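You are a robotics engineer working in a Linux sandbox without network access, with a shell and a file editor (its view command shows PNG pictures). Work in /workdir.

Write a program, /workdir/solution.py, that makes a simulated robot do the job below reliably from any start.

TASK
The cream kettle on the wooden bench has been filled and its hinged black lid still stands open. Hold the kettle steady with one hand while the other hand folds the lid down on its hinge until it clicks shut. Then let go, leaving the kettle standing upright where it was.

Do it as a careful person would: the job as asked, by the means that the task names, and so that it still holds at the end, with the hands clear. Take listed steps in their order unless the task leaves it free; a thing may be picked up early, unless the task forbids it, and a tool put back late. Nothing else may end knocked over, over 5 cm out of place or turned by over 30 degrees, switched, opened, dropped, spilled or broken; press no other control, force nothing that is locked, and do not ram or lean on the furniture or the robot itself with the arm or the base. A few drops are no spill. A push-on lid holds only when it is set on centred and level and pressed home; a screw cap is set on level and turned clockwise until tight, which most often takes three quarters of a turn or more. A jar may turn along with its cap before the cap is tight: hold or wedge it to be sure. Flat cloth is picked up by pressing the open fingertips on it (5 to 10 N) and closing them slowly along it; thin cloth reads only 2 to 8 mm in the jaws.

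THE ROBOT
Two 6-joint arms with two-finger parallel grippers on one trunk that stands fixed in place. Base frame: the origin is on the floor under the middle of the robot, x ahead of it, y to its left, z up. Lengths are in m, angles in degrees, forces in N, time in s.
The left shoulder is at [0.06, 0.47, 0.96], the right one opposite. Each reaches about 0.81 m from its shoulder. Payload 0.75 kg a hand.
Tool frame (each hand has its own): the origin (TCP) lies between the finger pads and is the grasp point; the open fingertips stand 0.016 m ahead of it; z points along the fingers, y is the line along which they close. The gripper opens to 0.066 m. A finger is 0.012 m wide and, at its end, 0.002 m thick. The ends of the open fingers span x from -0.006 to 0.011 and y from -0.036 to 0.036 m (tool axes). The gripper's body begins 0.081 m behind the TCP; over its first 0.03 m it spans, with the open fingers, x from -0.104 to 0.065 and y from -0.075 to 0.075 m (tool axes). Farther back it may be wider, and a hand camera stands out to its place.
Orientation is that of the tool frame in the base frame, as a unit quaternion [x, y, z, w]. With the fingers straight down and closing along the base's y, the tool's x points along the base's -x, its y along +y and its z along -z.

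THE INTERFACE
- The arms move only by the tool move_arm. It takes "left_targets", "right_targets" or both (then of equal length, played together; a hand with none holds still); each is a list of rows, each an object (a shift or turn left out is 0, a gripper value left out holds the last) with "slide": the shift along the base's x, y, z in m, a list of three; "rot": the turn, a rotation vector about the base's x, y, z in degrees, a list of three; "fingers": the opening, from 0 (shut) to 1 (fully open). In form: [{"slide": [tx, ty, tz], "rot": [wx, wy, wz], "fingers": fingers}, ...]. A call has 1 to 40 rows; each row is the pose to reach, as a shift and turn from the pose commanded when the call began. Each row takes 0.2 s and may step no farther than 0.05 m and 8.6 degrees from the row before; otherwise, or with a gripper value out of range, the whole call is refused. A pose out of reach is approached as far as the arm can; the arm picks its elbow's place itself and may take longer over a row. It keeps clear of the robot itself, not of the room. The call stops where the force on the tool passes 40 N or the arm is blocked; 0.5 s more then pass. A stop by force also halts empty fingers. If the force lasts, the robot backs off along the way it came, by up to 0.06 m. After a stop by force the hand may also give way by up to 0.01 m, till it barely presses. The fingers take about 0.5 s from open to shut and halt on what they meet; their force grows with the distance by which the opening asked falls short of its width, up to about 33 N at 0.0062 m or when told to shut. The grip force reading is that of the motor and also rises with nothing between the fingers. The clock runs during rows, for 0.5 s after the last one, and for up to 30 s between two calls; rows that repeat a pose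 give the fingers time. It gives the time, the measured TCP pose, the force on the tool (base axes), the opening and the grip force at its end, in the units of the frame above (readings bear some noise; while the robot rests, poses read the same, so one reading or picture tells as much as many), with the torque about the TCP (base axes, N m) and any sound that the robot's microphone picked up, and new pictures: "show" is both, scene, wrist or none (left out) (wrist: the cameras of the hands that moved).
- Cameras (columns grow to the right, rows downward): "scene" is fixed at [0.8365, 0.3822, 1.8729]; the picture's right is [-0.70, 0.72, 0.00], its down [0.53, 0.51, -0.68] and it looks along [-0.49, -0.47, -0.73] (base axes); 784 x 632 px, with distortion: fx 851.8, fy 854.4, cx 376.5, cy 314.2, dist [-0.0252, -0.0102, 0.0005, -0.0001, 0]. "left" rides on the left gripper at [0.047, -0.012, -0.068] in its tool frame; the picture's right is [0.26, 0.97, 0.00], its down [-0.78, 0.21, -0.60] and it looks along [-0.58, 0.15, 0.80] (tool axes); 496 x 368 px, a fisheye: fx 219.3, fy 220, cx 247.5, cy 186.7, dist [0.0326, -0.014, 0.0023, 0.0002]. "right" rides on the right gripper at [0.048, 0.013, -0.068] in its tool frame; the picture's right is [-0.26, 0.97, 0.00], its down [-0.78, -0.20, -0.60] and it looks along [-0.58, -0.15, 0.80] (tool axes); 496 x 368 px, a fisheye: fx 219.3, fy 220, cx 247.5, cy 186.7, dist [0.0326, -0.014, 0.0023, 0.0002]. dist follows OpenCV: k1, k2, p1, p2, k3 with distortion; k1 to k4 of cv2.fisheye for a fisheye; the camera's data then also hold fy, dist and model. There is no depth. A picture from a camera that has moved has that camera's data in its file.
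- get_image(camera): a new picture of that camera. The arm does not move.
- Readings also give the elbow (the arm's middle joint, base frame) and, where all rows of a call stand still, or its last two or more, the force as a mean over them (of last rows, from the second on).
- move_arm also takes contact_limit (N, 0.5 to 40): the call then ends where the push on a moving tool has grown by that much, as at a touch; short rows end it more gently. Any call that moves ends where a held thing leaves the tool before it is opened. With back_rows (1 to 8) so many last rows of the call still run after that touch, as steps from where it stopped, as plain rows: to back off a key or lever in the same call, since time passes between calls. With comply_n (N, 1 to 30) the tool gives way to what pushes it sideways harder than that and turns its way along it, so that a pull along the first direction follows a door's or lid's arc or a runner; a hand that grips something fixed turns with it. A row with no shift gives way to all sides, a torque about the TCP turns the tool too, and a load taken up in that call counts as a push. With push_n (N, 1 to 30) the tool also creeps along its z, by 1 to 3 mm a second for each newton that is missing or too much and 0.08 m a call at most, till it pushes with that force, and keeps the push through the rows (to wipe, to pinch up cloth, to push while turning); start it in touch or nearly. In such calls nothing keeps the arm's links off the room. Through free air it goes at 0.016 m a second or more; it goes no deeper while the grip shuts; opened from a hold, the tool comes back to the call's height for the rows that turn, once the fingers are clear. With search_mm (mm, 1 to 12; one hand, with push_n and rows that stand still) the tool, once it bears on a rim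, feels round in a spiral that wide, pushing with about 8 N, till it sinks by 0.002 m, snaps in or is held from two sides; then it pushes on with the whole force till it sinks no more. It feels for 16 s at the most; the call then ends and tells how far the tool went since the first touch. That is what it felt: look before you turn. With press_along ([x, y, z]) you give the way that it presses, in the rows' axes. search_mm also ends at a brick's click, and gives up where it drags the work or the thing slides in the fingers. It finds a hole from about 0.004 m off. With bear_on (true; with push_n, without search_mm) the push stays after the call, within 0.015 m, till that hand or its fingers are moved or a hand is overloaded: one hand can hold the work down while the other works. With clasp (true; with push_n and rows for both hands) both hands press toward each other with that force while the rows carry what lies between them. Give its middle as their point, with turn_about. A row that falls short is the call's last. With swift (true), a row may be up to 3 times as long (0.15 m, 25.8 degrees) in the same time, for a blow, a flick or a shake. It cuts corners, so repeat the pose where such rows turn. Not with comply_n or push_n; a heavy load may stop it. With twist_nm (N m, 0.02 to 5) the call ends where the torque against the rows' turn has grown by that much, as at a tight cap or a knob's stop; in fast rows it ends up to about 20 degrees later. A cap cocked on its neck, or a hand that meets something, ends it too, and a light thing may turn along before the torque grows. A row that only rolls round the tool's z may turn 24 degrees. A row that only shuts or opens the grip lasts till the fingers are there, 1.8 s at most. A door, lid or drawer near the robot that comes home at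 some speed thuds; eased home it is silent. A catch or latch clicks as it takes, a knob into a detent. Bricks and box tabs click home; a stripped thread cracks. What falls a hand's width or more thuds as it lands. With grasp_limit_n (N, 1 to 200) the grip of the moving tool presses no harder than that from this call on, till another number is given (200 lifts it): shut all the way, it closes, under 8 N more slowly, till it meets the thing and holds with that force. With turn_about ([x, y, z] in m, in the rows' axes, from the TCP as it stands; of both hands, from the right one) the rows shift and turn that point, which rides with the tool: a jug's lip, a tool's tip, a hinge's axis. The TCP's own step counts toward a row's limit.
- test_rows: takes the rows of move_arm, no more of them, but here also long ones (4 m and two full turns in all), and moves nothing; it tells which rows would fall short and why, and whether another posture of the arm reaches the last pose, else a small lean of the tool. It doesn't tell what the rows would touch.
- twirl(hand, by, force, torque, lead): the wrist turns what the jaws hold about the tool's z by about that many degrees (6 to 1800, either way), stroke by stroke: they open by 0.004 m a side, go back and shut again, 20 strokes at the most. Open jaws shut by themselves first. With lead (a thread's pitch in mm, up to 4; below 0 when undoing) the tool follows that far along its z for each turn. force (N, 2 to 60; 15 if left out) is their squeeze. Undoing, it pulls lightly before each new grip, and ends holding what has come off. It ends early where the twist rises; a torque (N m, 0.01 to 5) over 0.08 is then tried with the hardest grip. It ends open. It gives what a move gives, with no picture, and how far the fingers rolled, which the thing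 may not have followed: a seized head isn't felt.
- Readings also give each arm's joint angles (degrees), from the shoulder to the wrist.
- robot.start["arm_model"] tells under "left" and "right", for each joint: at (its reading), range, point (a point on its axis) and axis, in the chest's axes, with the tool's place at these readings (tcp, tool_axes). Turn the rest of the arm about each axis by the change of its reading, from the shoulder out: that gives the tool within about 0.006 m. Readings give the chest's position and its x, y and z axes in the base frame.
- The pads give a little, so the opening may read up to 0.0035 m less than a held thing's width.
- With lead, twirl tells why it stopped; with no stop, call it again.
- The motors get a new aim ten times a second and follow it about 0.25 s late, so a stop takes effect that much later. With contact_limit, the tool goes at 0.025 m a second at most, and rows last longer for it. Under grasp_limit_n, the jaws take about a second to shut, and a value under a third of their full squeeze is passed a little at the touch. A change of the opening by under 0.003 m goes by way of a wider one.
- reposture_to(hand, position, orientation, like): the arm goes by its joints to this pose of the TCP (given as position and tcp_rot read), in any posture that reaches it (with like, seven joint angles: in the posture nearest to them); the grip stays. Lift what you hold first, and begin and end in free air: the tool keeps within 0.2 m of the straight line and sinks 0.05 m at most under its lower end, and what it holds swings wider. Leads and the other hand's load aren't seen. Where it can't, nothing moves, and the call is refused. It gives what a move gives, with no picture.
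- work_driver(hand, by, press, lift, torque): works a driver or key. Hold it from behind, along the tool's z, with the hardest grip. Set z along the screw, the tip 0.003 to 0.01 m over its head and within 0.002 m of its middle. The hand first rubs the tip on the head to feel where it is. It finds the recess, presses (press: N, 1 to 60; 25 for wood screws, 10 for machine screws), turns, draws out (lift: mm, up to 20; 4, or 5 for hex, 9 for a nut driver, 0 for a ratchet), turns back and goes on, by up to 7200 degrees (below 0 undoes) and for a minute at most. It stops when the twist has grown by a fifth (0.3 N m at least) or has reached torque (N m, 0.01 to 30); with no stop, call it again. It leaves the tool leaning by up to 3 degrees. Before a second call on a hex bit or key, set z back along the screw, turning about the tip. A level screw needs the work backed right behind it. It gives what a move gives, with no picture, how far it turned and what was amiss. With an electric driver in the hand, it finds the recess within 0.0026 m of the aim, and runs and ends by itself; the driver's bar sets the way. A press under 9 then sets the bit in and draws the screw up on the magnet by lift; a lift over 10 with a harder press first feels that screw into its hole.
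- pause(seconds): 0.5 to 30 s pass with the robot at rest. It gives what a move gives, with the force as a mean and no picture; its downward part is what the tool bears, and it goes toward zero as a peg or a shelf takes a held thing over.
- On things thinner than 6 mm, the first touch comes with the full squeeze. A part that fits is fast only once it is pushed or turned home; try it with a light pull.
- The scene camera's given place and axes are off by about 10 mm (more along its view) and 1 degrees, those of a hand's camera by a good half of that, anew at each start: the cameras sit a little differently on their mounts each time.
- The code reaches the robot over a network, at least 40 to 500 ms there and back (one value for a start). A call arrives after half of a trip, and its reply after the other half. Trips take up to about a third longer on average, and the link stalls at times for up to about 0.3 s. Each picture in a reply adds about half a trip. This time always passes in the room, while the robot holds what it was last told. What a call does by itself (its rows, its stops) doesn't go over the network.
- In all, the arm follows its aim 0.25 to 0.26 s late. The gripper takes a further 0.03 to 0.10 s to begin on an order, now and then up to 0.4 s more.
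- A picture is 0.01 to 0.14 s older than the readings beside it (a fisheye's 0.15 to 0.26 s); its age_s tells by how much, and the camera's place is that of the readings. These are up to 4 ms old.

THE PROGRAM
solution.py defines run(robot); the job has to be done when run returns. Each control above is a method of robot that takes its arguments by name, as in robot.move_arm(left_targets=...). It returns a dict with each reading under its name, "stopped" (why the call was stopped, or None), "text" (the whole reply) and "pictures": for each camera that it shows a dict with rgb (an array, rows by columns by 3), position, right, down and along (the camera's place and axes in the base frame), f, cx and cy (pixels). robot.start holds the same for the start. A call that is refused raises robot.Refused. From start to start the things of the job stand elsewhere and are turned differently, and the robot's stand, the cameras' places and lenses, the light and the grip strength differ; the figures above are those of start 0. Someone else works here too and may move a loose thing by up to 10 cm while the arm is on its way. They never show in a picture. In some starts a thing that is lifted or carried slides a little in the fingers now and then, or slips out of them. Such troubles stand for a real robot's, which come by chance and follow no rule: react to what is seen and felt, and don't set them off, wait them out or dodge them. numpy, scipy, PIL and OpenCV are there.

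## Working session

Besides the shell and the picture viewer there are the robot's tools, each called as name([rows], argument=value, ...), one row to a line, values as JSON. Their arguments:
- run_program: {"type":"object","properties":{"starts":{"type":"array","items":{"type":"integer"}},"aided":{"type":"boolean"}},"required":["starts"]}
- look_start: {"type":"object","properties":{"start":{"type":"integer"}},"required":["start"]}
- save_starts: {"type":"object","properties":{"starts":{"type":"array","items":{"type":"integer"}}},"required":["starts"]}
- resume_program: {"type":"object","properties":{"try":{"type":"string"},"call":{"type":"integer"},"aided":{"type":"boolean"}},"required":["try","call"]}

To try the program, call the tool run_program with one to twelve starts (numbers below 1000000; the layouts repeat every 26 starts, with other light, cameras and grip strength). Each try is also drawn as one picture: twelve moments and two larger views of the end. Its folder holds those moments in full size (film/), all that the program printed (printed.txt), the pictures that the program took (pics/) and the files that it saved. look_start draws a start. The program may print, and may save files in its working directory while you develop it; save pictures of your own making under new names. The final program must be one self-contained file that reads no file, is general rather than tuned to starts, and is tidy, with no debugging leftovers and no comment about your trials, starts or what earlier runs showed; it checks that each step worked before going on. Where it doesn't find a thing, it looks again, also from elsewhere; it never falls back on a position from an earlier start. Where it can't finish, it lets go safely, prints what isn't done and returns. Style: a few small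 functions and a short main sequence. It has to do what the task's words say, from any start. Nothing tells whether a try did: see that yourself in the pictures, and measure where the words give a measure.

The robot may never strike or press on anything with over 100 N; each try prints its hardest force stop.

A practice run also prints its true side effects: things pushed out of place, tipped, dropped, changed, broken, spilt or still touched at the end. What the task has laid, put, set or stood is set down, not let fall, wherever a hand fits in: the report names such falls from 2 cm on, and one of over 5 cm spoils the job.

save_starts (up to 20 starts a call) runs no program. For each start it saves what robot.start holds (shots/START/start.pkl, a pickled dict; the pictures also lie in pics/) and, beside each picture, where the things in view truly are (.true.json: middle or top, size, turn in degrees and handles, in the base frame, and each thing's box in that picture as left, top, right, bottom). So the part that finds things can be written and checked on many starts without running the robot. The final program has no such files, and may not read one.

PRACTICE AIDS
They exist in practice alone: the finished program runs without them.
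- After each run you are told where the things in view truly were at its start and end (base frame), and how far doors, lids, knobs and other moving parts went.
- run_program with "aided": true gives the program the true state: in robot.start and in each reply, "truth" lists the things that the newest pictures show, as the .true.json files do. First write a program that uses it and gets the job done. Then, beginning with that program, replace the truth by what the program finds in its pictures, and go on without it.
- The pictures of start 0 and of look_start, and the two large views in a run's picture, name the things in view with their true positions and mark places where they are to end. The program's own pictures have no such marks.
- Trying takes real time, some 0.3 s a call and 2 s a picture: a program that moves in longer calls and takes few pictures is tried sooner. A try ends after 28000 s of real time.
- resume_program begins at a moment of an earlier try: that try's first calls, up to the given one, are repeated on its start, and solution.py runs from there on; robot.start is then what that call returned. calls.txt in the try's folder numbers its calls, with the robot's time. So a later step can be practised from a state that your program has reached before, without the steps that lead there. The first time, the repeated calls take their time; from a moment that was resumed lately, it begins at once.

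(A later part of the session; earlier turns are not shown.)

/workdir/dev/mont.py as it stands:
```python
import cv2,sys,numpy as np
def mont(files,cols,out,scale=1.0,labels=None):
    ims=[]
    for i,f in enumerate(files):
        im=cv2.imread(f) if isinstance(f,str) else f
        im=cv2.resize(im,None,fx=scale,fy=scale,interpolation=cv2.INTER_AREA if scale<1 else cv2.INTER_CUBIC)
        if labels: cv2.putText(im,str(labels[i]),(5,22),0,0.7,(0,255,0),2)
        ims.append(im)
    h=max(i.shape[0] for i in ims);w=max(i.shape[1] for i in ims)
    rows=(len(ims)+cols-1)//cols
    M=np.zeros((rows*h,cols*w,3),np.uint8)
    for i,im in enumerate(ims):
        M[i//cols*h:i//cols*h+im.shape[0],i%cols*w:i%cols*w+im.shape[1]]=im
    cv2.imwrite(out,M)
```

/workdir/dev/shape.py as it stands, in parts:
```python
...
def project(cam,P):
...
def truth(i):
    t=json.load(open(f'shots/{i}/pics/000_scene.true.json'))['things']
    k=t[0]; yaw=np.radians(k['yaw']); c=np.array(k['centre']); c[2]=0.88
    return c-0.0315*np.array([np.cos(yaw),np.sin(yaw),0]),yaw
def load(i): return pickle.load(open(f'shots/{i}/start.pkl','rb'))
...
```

View /workdir/dev/m1.png

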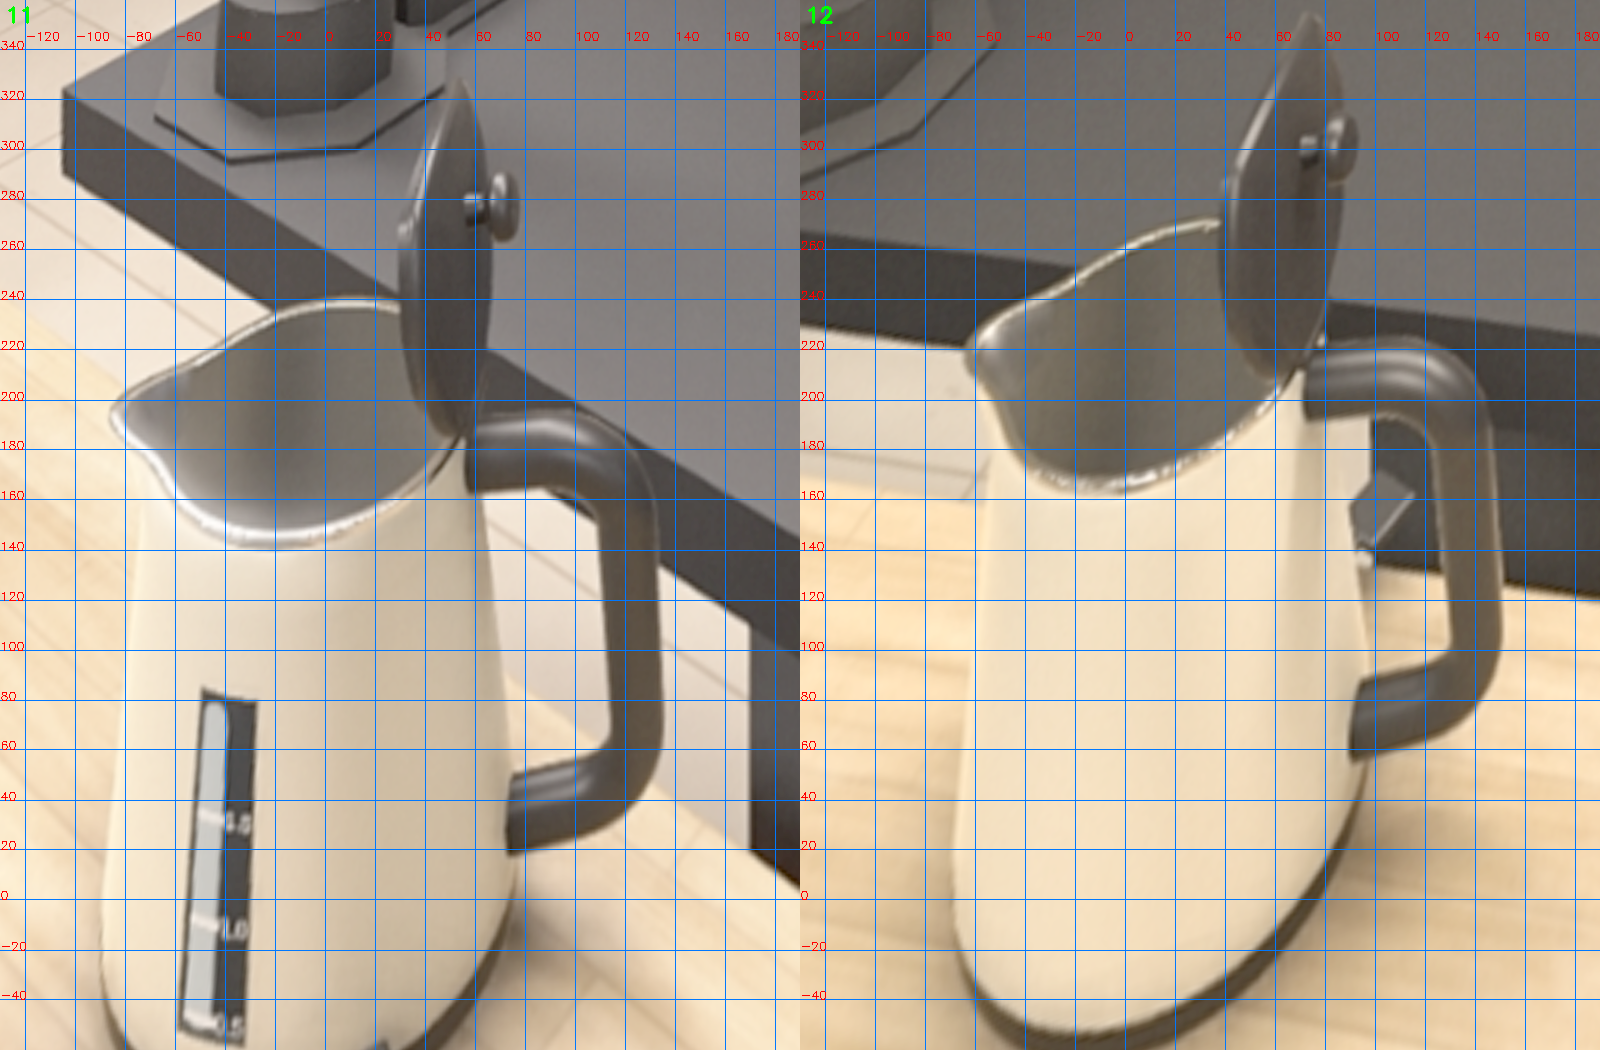

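```bash
cd /workdir; cat > dev/shapefit.py <<'E'
import sys; sys.path.insert(0,'dev')
from shape import *
from scipy.optimize import least_squares
S0=dict(rb=.076,zr=.012,r0=.078,r1=.0775,r2=.073,r3=.067,r4=.0615,r5=.0595,
  zt=.194,rt=.060,ri=.0565,sa=.018,sw=.33,sz=.0,
  hr=.0105,hy=.0105,hx1=.124,hx2=.130,hz0=.182,hz1=.184,hz2=.048,hz3=.040,hc1=.03,hc2=.025,
  lr=.056,lc=.0615,lf=.104,ln=0.,lt=.003,ku=.0744,kn=.021,kr=.008,kt=.004,
  sang=-1.065,s0=.104,s1=.130,sw2=.012,szz=.023)
ZS=np.array([.012,.03,.07,.12,.165,.19])
def unit(v): return v/(np.linalg.norm(v,axis=-1,keepdims=True)+1e-12)
def rad(s,z): return np.interp(z,ZS,[s['r%d'%i] for i in range(6)])
def handle(s):
    A=np.array([.06,0,s['hz0']]);B=np.array([s['hx1'],0,s['hz1']]);C=np.array([s['hx2'],0,s['hz2']]);D=np.array([.078,0,s['hz3']])
    def corner(p,q,r,c):
        a=q+unit(p-q)*c;b=q+unit(r-q)*c;t=np.linspace(0,1,6)[:,None]
        return (1-t)**2*a+2*t*(1-t)*q+t*t*b
    c1=corner(A,B,C,s['hc1']);c2=corner(B,C,D,s['hc2'])
    return np.vstack([np.linspace(A,c1[0],6)[1:-1],c1,np.linspace(c1[-1],c2[0],12)[1:-1],c2,np.linspace(c2[-1],D,5)[1:-1]])
def lidframe(a=np.radians(81.8)):
    return np.array([.0615,0,.199]),np.array([-np.cos(a),0,np.sin(a)]),np.array([sin:=np.sin(a),0,np.cos(a)])
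def contours(s,eye):
    out=[]
    def add(name,P,T,D,pol): out.append((name,P,unit(T),unit(D),pol))
    Z=np.array([0,0,1.]);Y=np.array([0,1.,0])
    th=np.linspace(-np.pi,np.pi,60,endpoint=False);E=np.stack([np.cos(th),np.sin(th),0*th],1);T=np.cross(Z,E)
    add('foot',E*s['rb'],T,E,1)
    add('ring',E*s['r0']+Z*s['zr'],T,0*E+Z,1)
    g=np.exp(-((np.pi-abs(th))/s['sw'])**2)
    for nm,r,pol in(('rimi',s['ri'],1),):
        P=E*(r+s['sa']*g)[:,None]+Z*(s['zt']+s['sz']*g)[:,None]
        add(nm,P,np.roll(P,-1,0)-np.roll(P,1,0),E,pol)
    z=np.linspace(.02,.175,14);r=rad(s,z);k=(rad(s,z+.005)-rad(s,z-.005))/.01
    for sg in(1,-1):
        a=np.arctan2(eye[1],eye[0])+sg*np.arccos(np.clip((r+k*(eye[2]-z))/np.hypot(*eye[:2]),-1,1))
        e=np.stack([np.cos(a),np.sin(a),0*a],1)
        add('side',e*r[:,None]+Z*z[:,None],e*k[:,None]+Z,e,0)
    H=handle(s);T=unit(np.gradient(H,axis=0));m=unit(np.cross(T,H-eye))
    w=np.array([s['hr'],s['hy'],s['hr']]);off=w*w*m/np.linalg.norm(w*m,axis=1,keepdims=True)
    for sg in(1,-1): add('handle',H+sg*off,T,sg*m,1)
    o,u,n=lidframe()
    th2=np.linspace(-2.8,2.8,40)
    L=o+np.minimum(s['lc']+s['lr']*np.cos(th2),s['lf'])[:,None]*u+s['lr']*np.sin(th2)[:,None]*Y+s['ln']*n
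    T=unit(np.gradient(L,axis=0));m=unit(np.cross(T,L-eye));m*=np.sign(((L-o-s['lc']*u)*m).sum(1))[:,None]
    add('lid',L+s['lt']*m,T,m,1)
    th3=np.linspace(-3,3,10);e=np.cos(th3)[:,None]*u+np.sin(th3)[:,None]*Y;T=np.cross(n,e)
    K=o+s['ku']*u+s['kn']*n+s['kr']*e;m=unit(np.cross(T,K-eye));m*=np.sign((e*m).sum(1))[:,None]
    add('knob',K+s['kt']*m,T,m,1)
    a=np.array([np.cos(s['sang']),np.sin(s['sang']),0]);b=np.cross(Z,a);t=np.linspace(.2,.8,3)[:,None]
    c=Z*s['szz']
    for sg in(1,-1): add('switch',c+a*(s['s0']+t*(s['s1']-s['s0']))+sg*s['sw2']*b,a+0*t,sg*b+0*t,1)
    add('switch',c+a*s['s1']+b*s['sw2']*(2*t-1),b+0*t,a+0*t,1)
    names=np.concatenate([[o[0]]*len(o[1]) for o in out])
    return names,*[np.vstack([o[i] for o in out]) for i in(1,2,3)],np.concatenate([[o[4]]*len(o[1]) for o in out])
def sdf(s,P):
    r=np.hypot(P[...,0],P[...,1]);z=P[...,2]
    body=np.maximum(r-rad(s,z),np.maximum(z-.192,-z))
    H=handle(s);hd=np.linalg.norm(P[...,None,:]-H,axis=-1).min(-1)-s['hr']
    o,u,n=lidframe();q=P-o
    lid=np.maximum(np.maximum(np.hypot(q@u-s['lc'],q[...,1])-s['lr'],q@u-s['lf']),abs(q@n-.002)-.004)
    return body,hd,lid
def visible(s,names,P,D,eye):
    v=unit(eye-P);t=np.arange(-.25,.25,.004)
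    Q=(P+.003*D)[:,None]+v[:,None]*t[:,None]
    b,h,l=sdf(s,Q);fr=t>0.004
    hid=(np.minimum(np.minimum(b,h),l)[:,fr].min(1)<0)
    hid=np.where(names=='ring',(unit(P*[1,1,0])*v).sum(1)<.12,hid)|((names=='ring')&(h[:,fr].min(1)<0.002))
    hid|=(names=='foot')&((unit(P*[1,1,0])*v).sum(1)<.12)
    dark=np.minimum(h,l).min(1)<0
    return ~hid&~(dark&np.isin(names,['handle','lid','knob','rimi']))
def warp(cam,o,yaw,x):
    c=dict(cam);R=Rot.from_rotvec(x[:3]).as_matrix()
    for k in('right','down','along'):c[k]=R@cam[k]
    c['position']=cam['position']+x[3:6]
    return c,Rot.from_rotvec([0,0,yaw+x[6]]).as_matrix()
def view(s,d,x):
    c,R=warp(d['cam'],d['o'],d['yaw'],x);eye=(c['position']-d['o'])@R
    nm,P,T,D,pol=contours(s,eye);W=P@R.T+d['o'];uv=project(c,W)
    return nm,P,T,D,pol,eye,uv,c,R,W
def normals(c,R,W,T,D,uv):
    t=unit(project(c,W+1e-3*T@R.T)-uv);n=t[:,::-1]*[1,-1]
    return n*np.sign(((project(c,W+1e-3*D@R.T)-uv)*n).sum(1))[:,None]
def match(s,d,rng):
    nm,P,T,D,pol,eye,uv,c,R,W=view(s,d,d['x']);n=normals(c,R,W,T,D,uv);vis=visible(s,nm,P,D,eye)
    t=np.arange(-rng,rng+.01,.25);q=uv[:,None]+n[:,None]*t[:,None]
    pr=np.stack([map_coordinates(d['im'][...,k],[q[...,1],q[...,0]],order=1,mode='nearest') for k in range(3)],-1)
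    g=(pr[:,4:]-pr[:,:-4]);t=t[2:-2]
    g=np.where(pol[:,None]>0,g.mean(-1),np.abs(g[...,2]))
    j=g.argmax(1);ok=vis&(j>0)&(j<len(t)-1)&(g.max(1)>.02)
    d['ok']=ok;d['n']=n;d['tgt']=uv+n*t[j][:,None];d['nm']=nm;d['vis']=vis
def res(s,d,x):
    uv=view(s,d,x)[6];return (((uv-d['tgt'])*d['n']).sum(1))[d['ok']]
PR=np.array([.015]*3+[.01]*3+[.005])
if __name__=='__main__':
    s=dict(S0);Ds=[]
    for i in range(40):
        cam=load(i)['pictures']['scene'];o,yaw=truth(i)
        d=dict(i=i,cam=cam,o=o,yaw=yaw,x=np.zeros(7),im=cv2.GaussianBlur(cam['rgb'].astype(np.float32)/255,(0,0),.7))
        nm,P,T,D,pol,eye,uv,c,R,W=view(s,d,d['x']);n=normals(c,R,W,T,D,uv);vis=visible(s,nm,P,D,eye)&(pol>0)
        L=cv2.GaussianBlur(np.sqrt(d['im'].mean(2)),(0,0),1.5);gy,gx=np.gradient(L)
        sh=np.stack(np.meshgrid(np.arange(-40,41),np.arange(-40,41)),-1).reshape(-1,1,2)
        q=np.round(uv[vis]+sh).astype(int);u=q[...,0].clip(0,783);v=q[...,1].clip(0,631)
        sc=np.clip(gx[v,u]*n[vis,0]+gy[v,u]*n[vis,1],-.01,.03).mean(1);b=sh[sc.argmax(),0]
        d['x'][:3]=(-b[0]*cam['down']+b[1]*cam['right'])/cam['f'];Ds.append(d)
    keys=[k for k in S0 if k not in('ku',)]
    for it,rng in enumerate([6,5,4,3,3,2.5,2.5,2,2]):
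        for d in Ds: match(s,d,rng)
        A=np.zeros((len(keys)+7*len(Ds),)*2);B=np.zeros(len(A));K=len(keys)
        for j,d in enumerate(Ds):
            r=res(s,d,d['x']);J=np.zeros((len(r),len(A)))
            for a,k in enumerate(keys):
                s2=dict(s);s2[k]+=1e-4;J[:,a]=(res(s2,d,d['x'])-r)/1e-4
            for a in range(7):
                x=d['x'].copy();x[a]+=1e-4;J[:,K+7*j+a]=(res(s,d,x)-r)/1e-4
            w=1/(1+(r/(rng/4))**2);A+=J.T@(J*w[:,None]);B+=J.T@(r*w)
            ii=K+7*j+np.arange(7);A[ii,ii]+=1/PR**2;B[ii]+=d['x']/PR**2
        for a,k in enumerate(keys):
            p=1/(.1 if k in('sw','sang') else .002)**2*(1000 if it<1 else 1);A[a,a]+=p;B[a]+=p*(s[k]-S0[k])
        dx=-np.linalg.solve(A,B)
        for a,k in enumerate(keys): s[k]+=dx[a]
        for j,d in enumerate(Ds): d['x']+=dx[K+7*j:K+7*j+7]
        print(it,np.median(np.abs(np.concatenate([res(s,d,d['x']) for d in Ds]))))
    print({k:round(float(v),4) for k,v in s.items()})
    X=np.array([d['x'] for d in Ds]);print(X.mean(0),X.std(0))
    pickle.dump((s,X),open('dev/shape.pkl','wb'))
    ims=[]
    for i in [0,3,11,12,16,15,24,25]:
        d=Ds[i];match(s,d,2);uv=view(s,d,d['x'])[6];c=np.round((uv.min(0)+uv.max(0))/2).astype(int)
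        im=cv2.copyMakeBorder(d['cam']['rgb'][...,::-1],200,200,200,200,0)[c[1]+200-140:c[1]+200+140,c[0]+200-105:c[0]+200+105]
        im=cv2.resize(im,None,fx=2.3,fy=2.3,interpolation=cv2.INTER_CUBIC)
        for p in uv[d['vis']]: cv2.circle(im,tuple(np.round((p-c+[105,140]+.5)*2.3-.5).astype(int)),1,(0,0,255),-1)
        ims.append(im)
    mont(ims,4,'dev/m1.png')
E
time python3 dev/shapefit.py
```

```text
0 0.77761829873924
1 0.4625848859536782
2 0.4296677003080108
3 0.3890503764850275
4 0.34014599445965454
5 0.2881435718273573
6 0.27331346324105854
7 0.2643609842790965
8 0.25875535305358444
{'rb': 0.0785, 'zr': 0.0133, 'r0': 0.0786, 'r1': 0.078, 'r2': 0.0735, 'r3': 0.0681, 'r4': 0.0624, 'r5': 0.0576, 'zt': 0.1915, 'rt': 0.06, 'ri': 0.0573, 'sa': 0.0192, 'sw': 0.3067, 'sz': 0.0011, 'hr': 0.0108, 'hy': 0.0112, 'hx1': 0.1194, 'hx2': 0.128, 'hz0': 0.1771, 'hz1': 0.1813, 'hz2': 0.0485, 'hz3': 0.0352, 'hc1': 0.0313, 'hc2': 0.0268, 'lr': 0.0534, 'lc': 0.0617, 'lf': 0.0971, 'ln': -0.0024, 'lt': 0.0048, 'ku': 0.0744, 'kn': 0.021, 'kr': 0.0074, 'kt': 0.0044, 'sang': -1.0492, 's0': 0.104, 's1': 0.127, 'sw2': 0.0136, 'szz': 0.0199}
[-7.29337390e-04  3.08625667e-04 -8.78768173e-05 -6.10092408e-04
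  1.35998554e-03  1.37129110e-03  1.99990804e-05] [0.01070156 0.01151956 0.00845263 0.00961338 0.00680171 0.00873737
 0.00177365]
real	0m48.366s
user	1m0.109s
sys	0m5.280s
```

View /workdir/dev/m1.png

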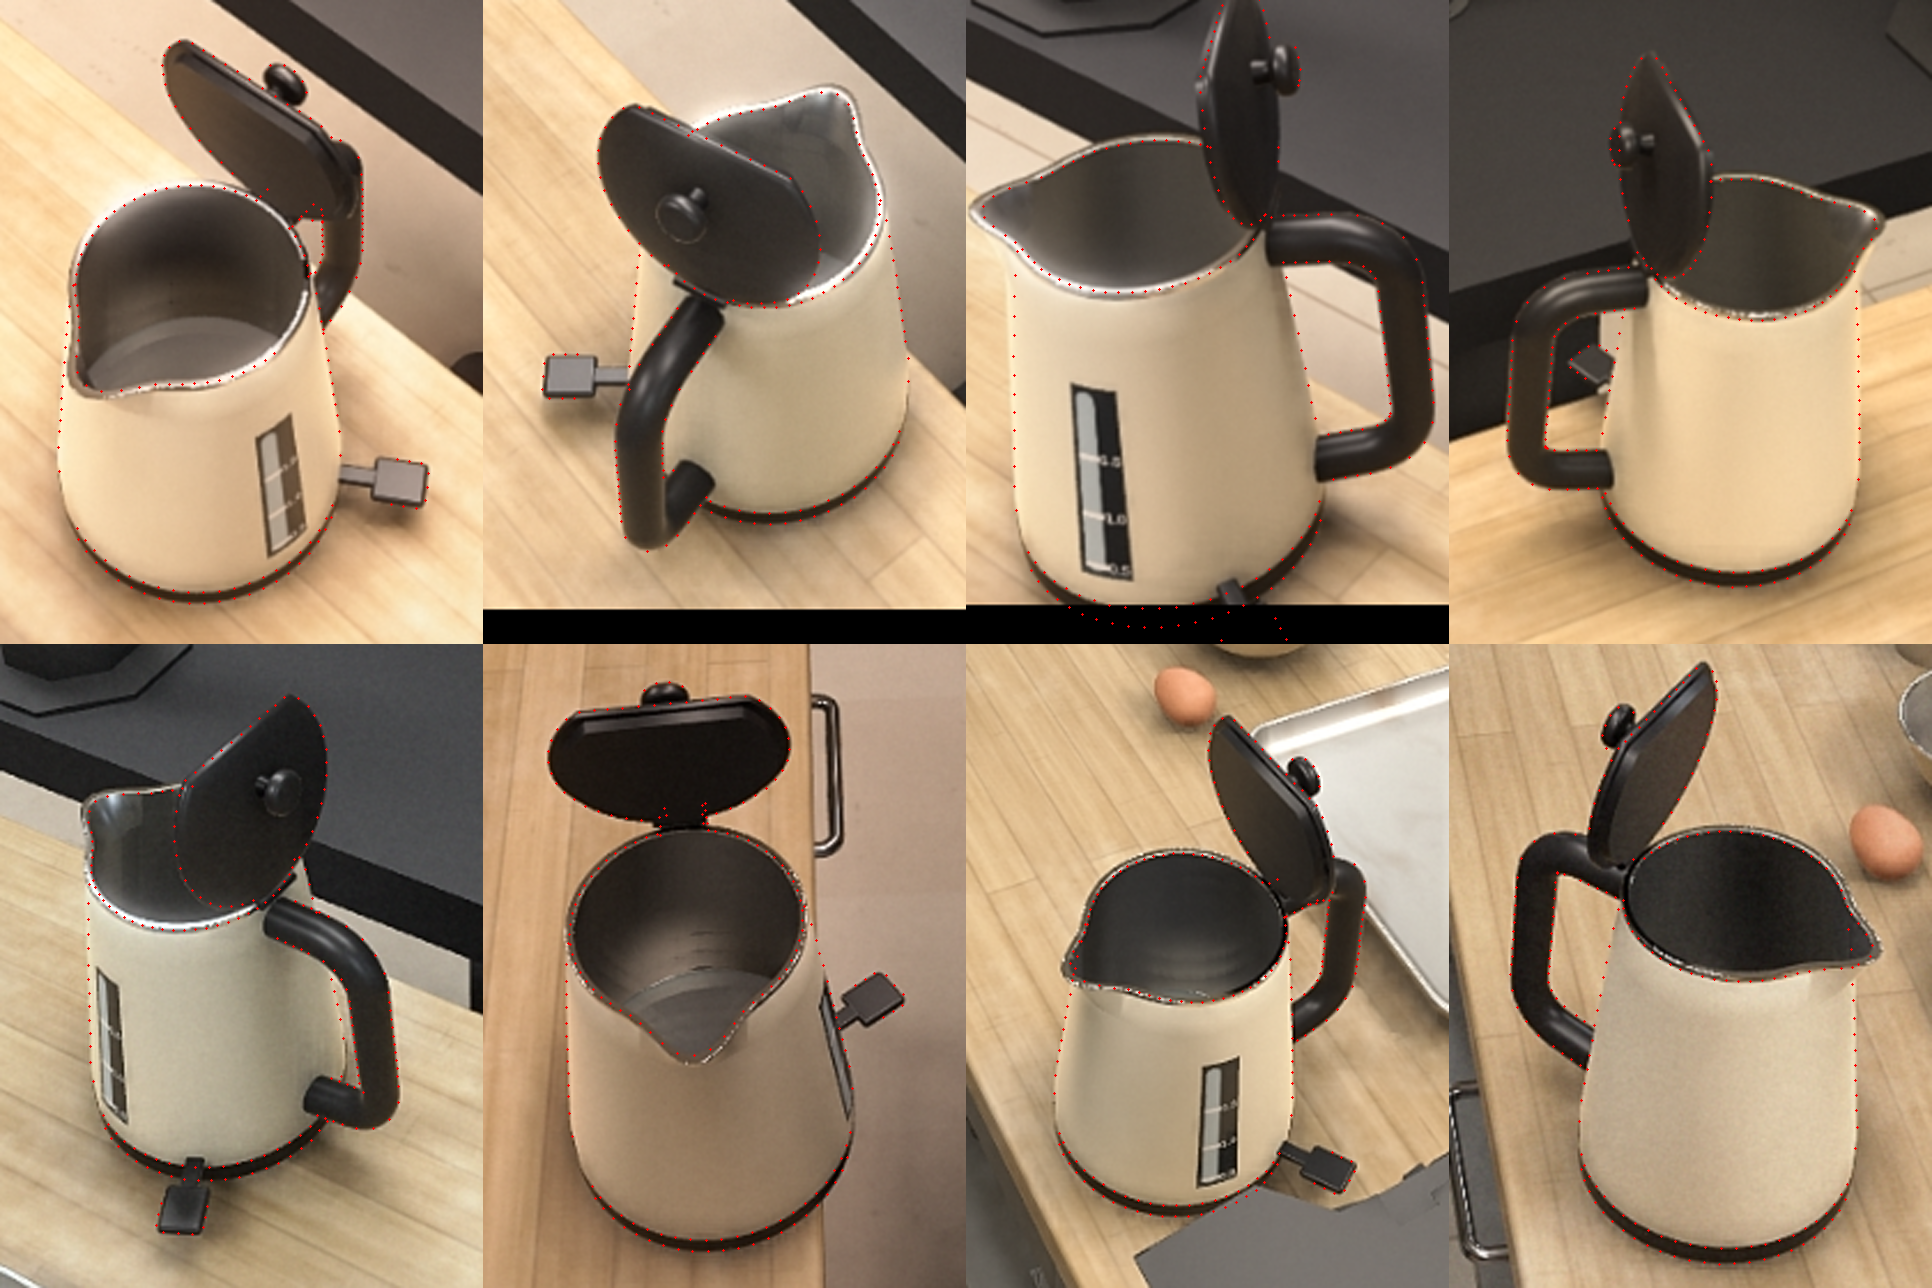

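```bash
cd /workdir; cat > dev/grip.py <<'E'
import sys; sys.path.insert(0,'dev')
from shapefit import *
s,X=pickle.load(open('dev/shape.pkl','rb'))
def hand(g,side):
    B=[]
    for sg in(1,-1):
        for z,y,r in((.011,.002,.006),(-.003,.005,.009),(-.02,.009,.012),(-.04,.015,.017),(-.065,.021,.024)):
            B.append([.002,sg*(g/2+y),z,r])
        B.append([0,sg*.04,-.1,.033])
    B+=[[0,0,-.11,.04],[0,0,-.15,.045],[0,0,-.2,.04],[.05,-side*.012,-.078,.018],[-.082,0,-.11,.032],[-.045,0,-.125,.025]]
    return np.array(B)
ims=[]
for i,h in[(0,'right'),(8,'right'),(15,'right'),(4,'left'),(12,'left'),(13,'right'),(11,'right'),(18,'left')]:
    st=load(i);cam=st['pictures']['scene'];c,_=warp(cam,0,0,X[i])
    R=Rot.from_quat(st[h+'_tcp_rot']).as_matrix();p=np.array(st[h+'_position'])
    B=hand(.066,1 if h=='left' else -1);W=B[:,:3]@R.T+p;uv=project(c,W)
    c0=np.round(project(c,p-R[:,2]*.09)).astype(int)
    im=cv2.copyMakeBorder(cam['rgb'][...,::-1],200,200,200,200,0)[c0[1]+100:c0[1]+300,c0[0]+100:c0[0]+300]
    im=cv2.resize((255*(im/255.)**.6).astype(np.uint8),None,fx=2.3,fy=2.3,interpolation=cv2.INTER_CUBIC)
    for q,w,r in zip(uv,W,B[:,3]): cv2.circle(im,tuple(np.round((q-c0+100)*2.3).astype(int)),int(2.3*r*cam['f']/np.linalg.norm(w-c['position'])),(0,0,255),1)
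    ims.append(im)
mont(ims,4,'dev/m1.png')
E
python3 dev/grip.py
```

```text
(no output)
```

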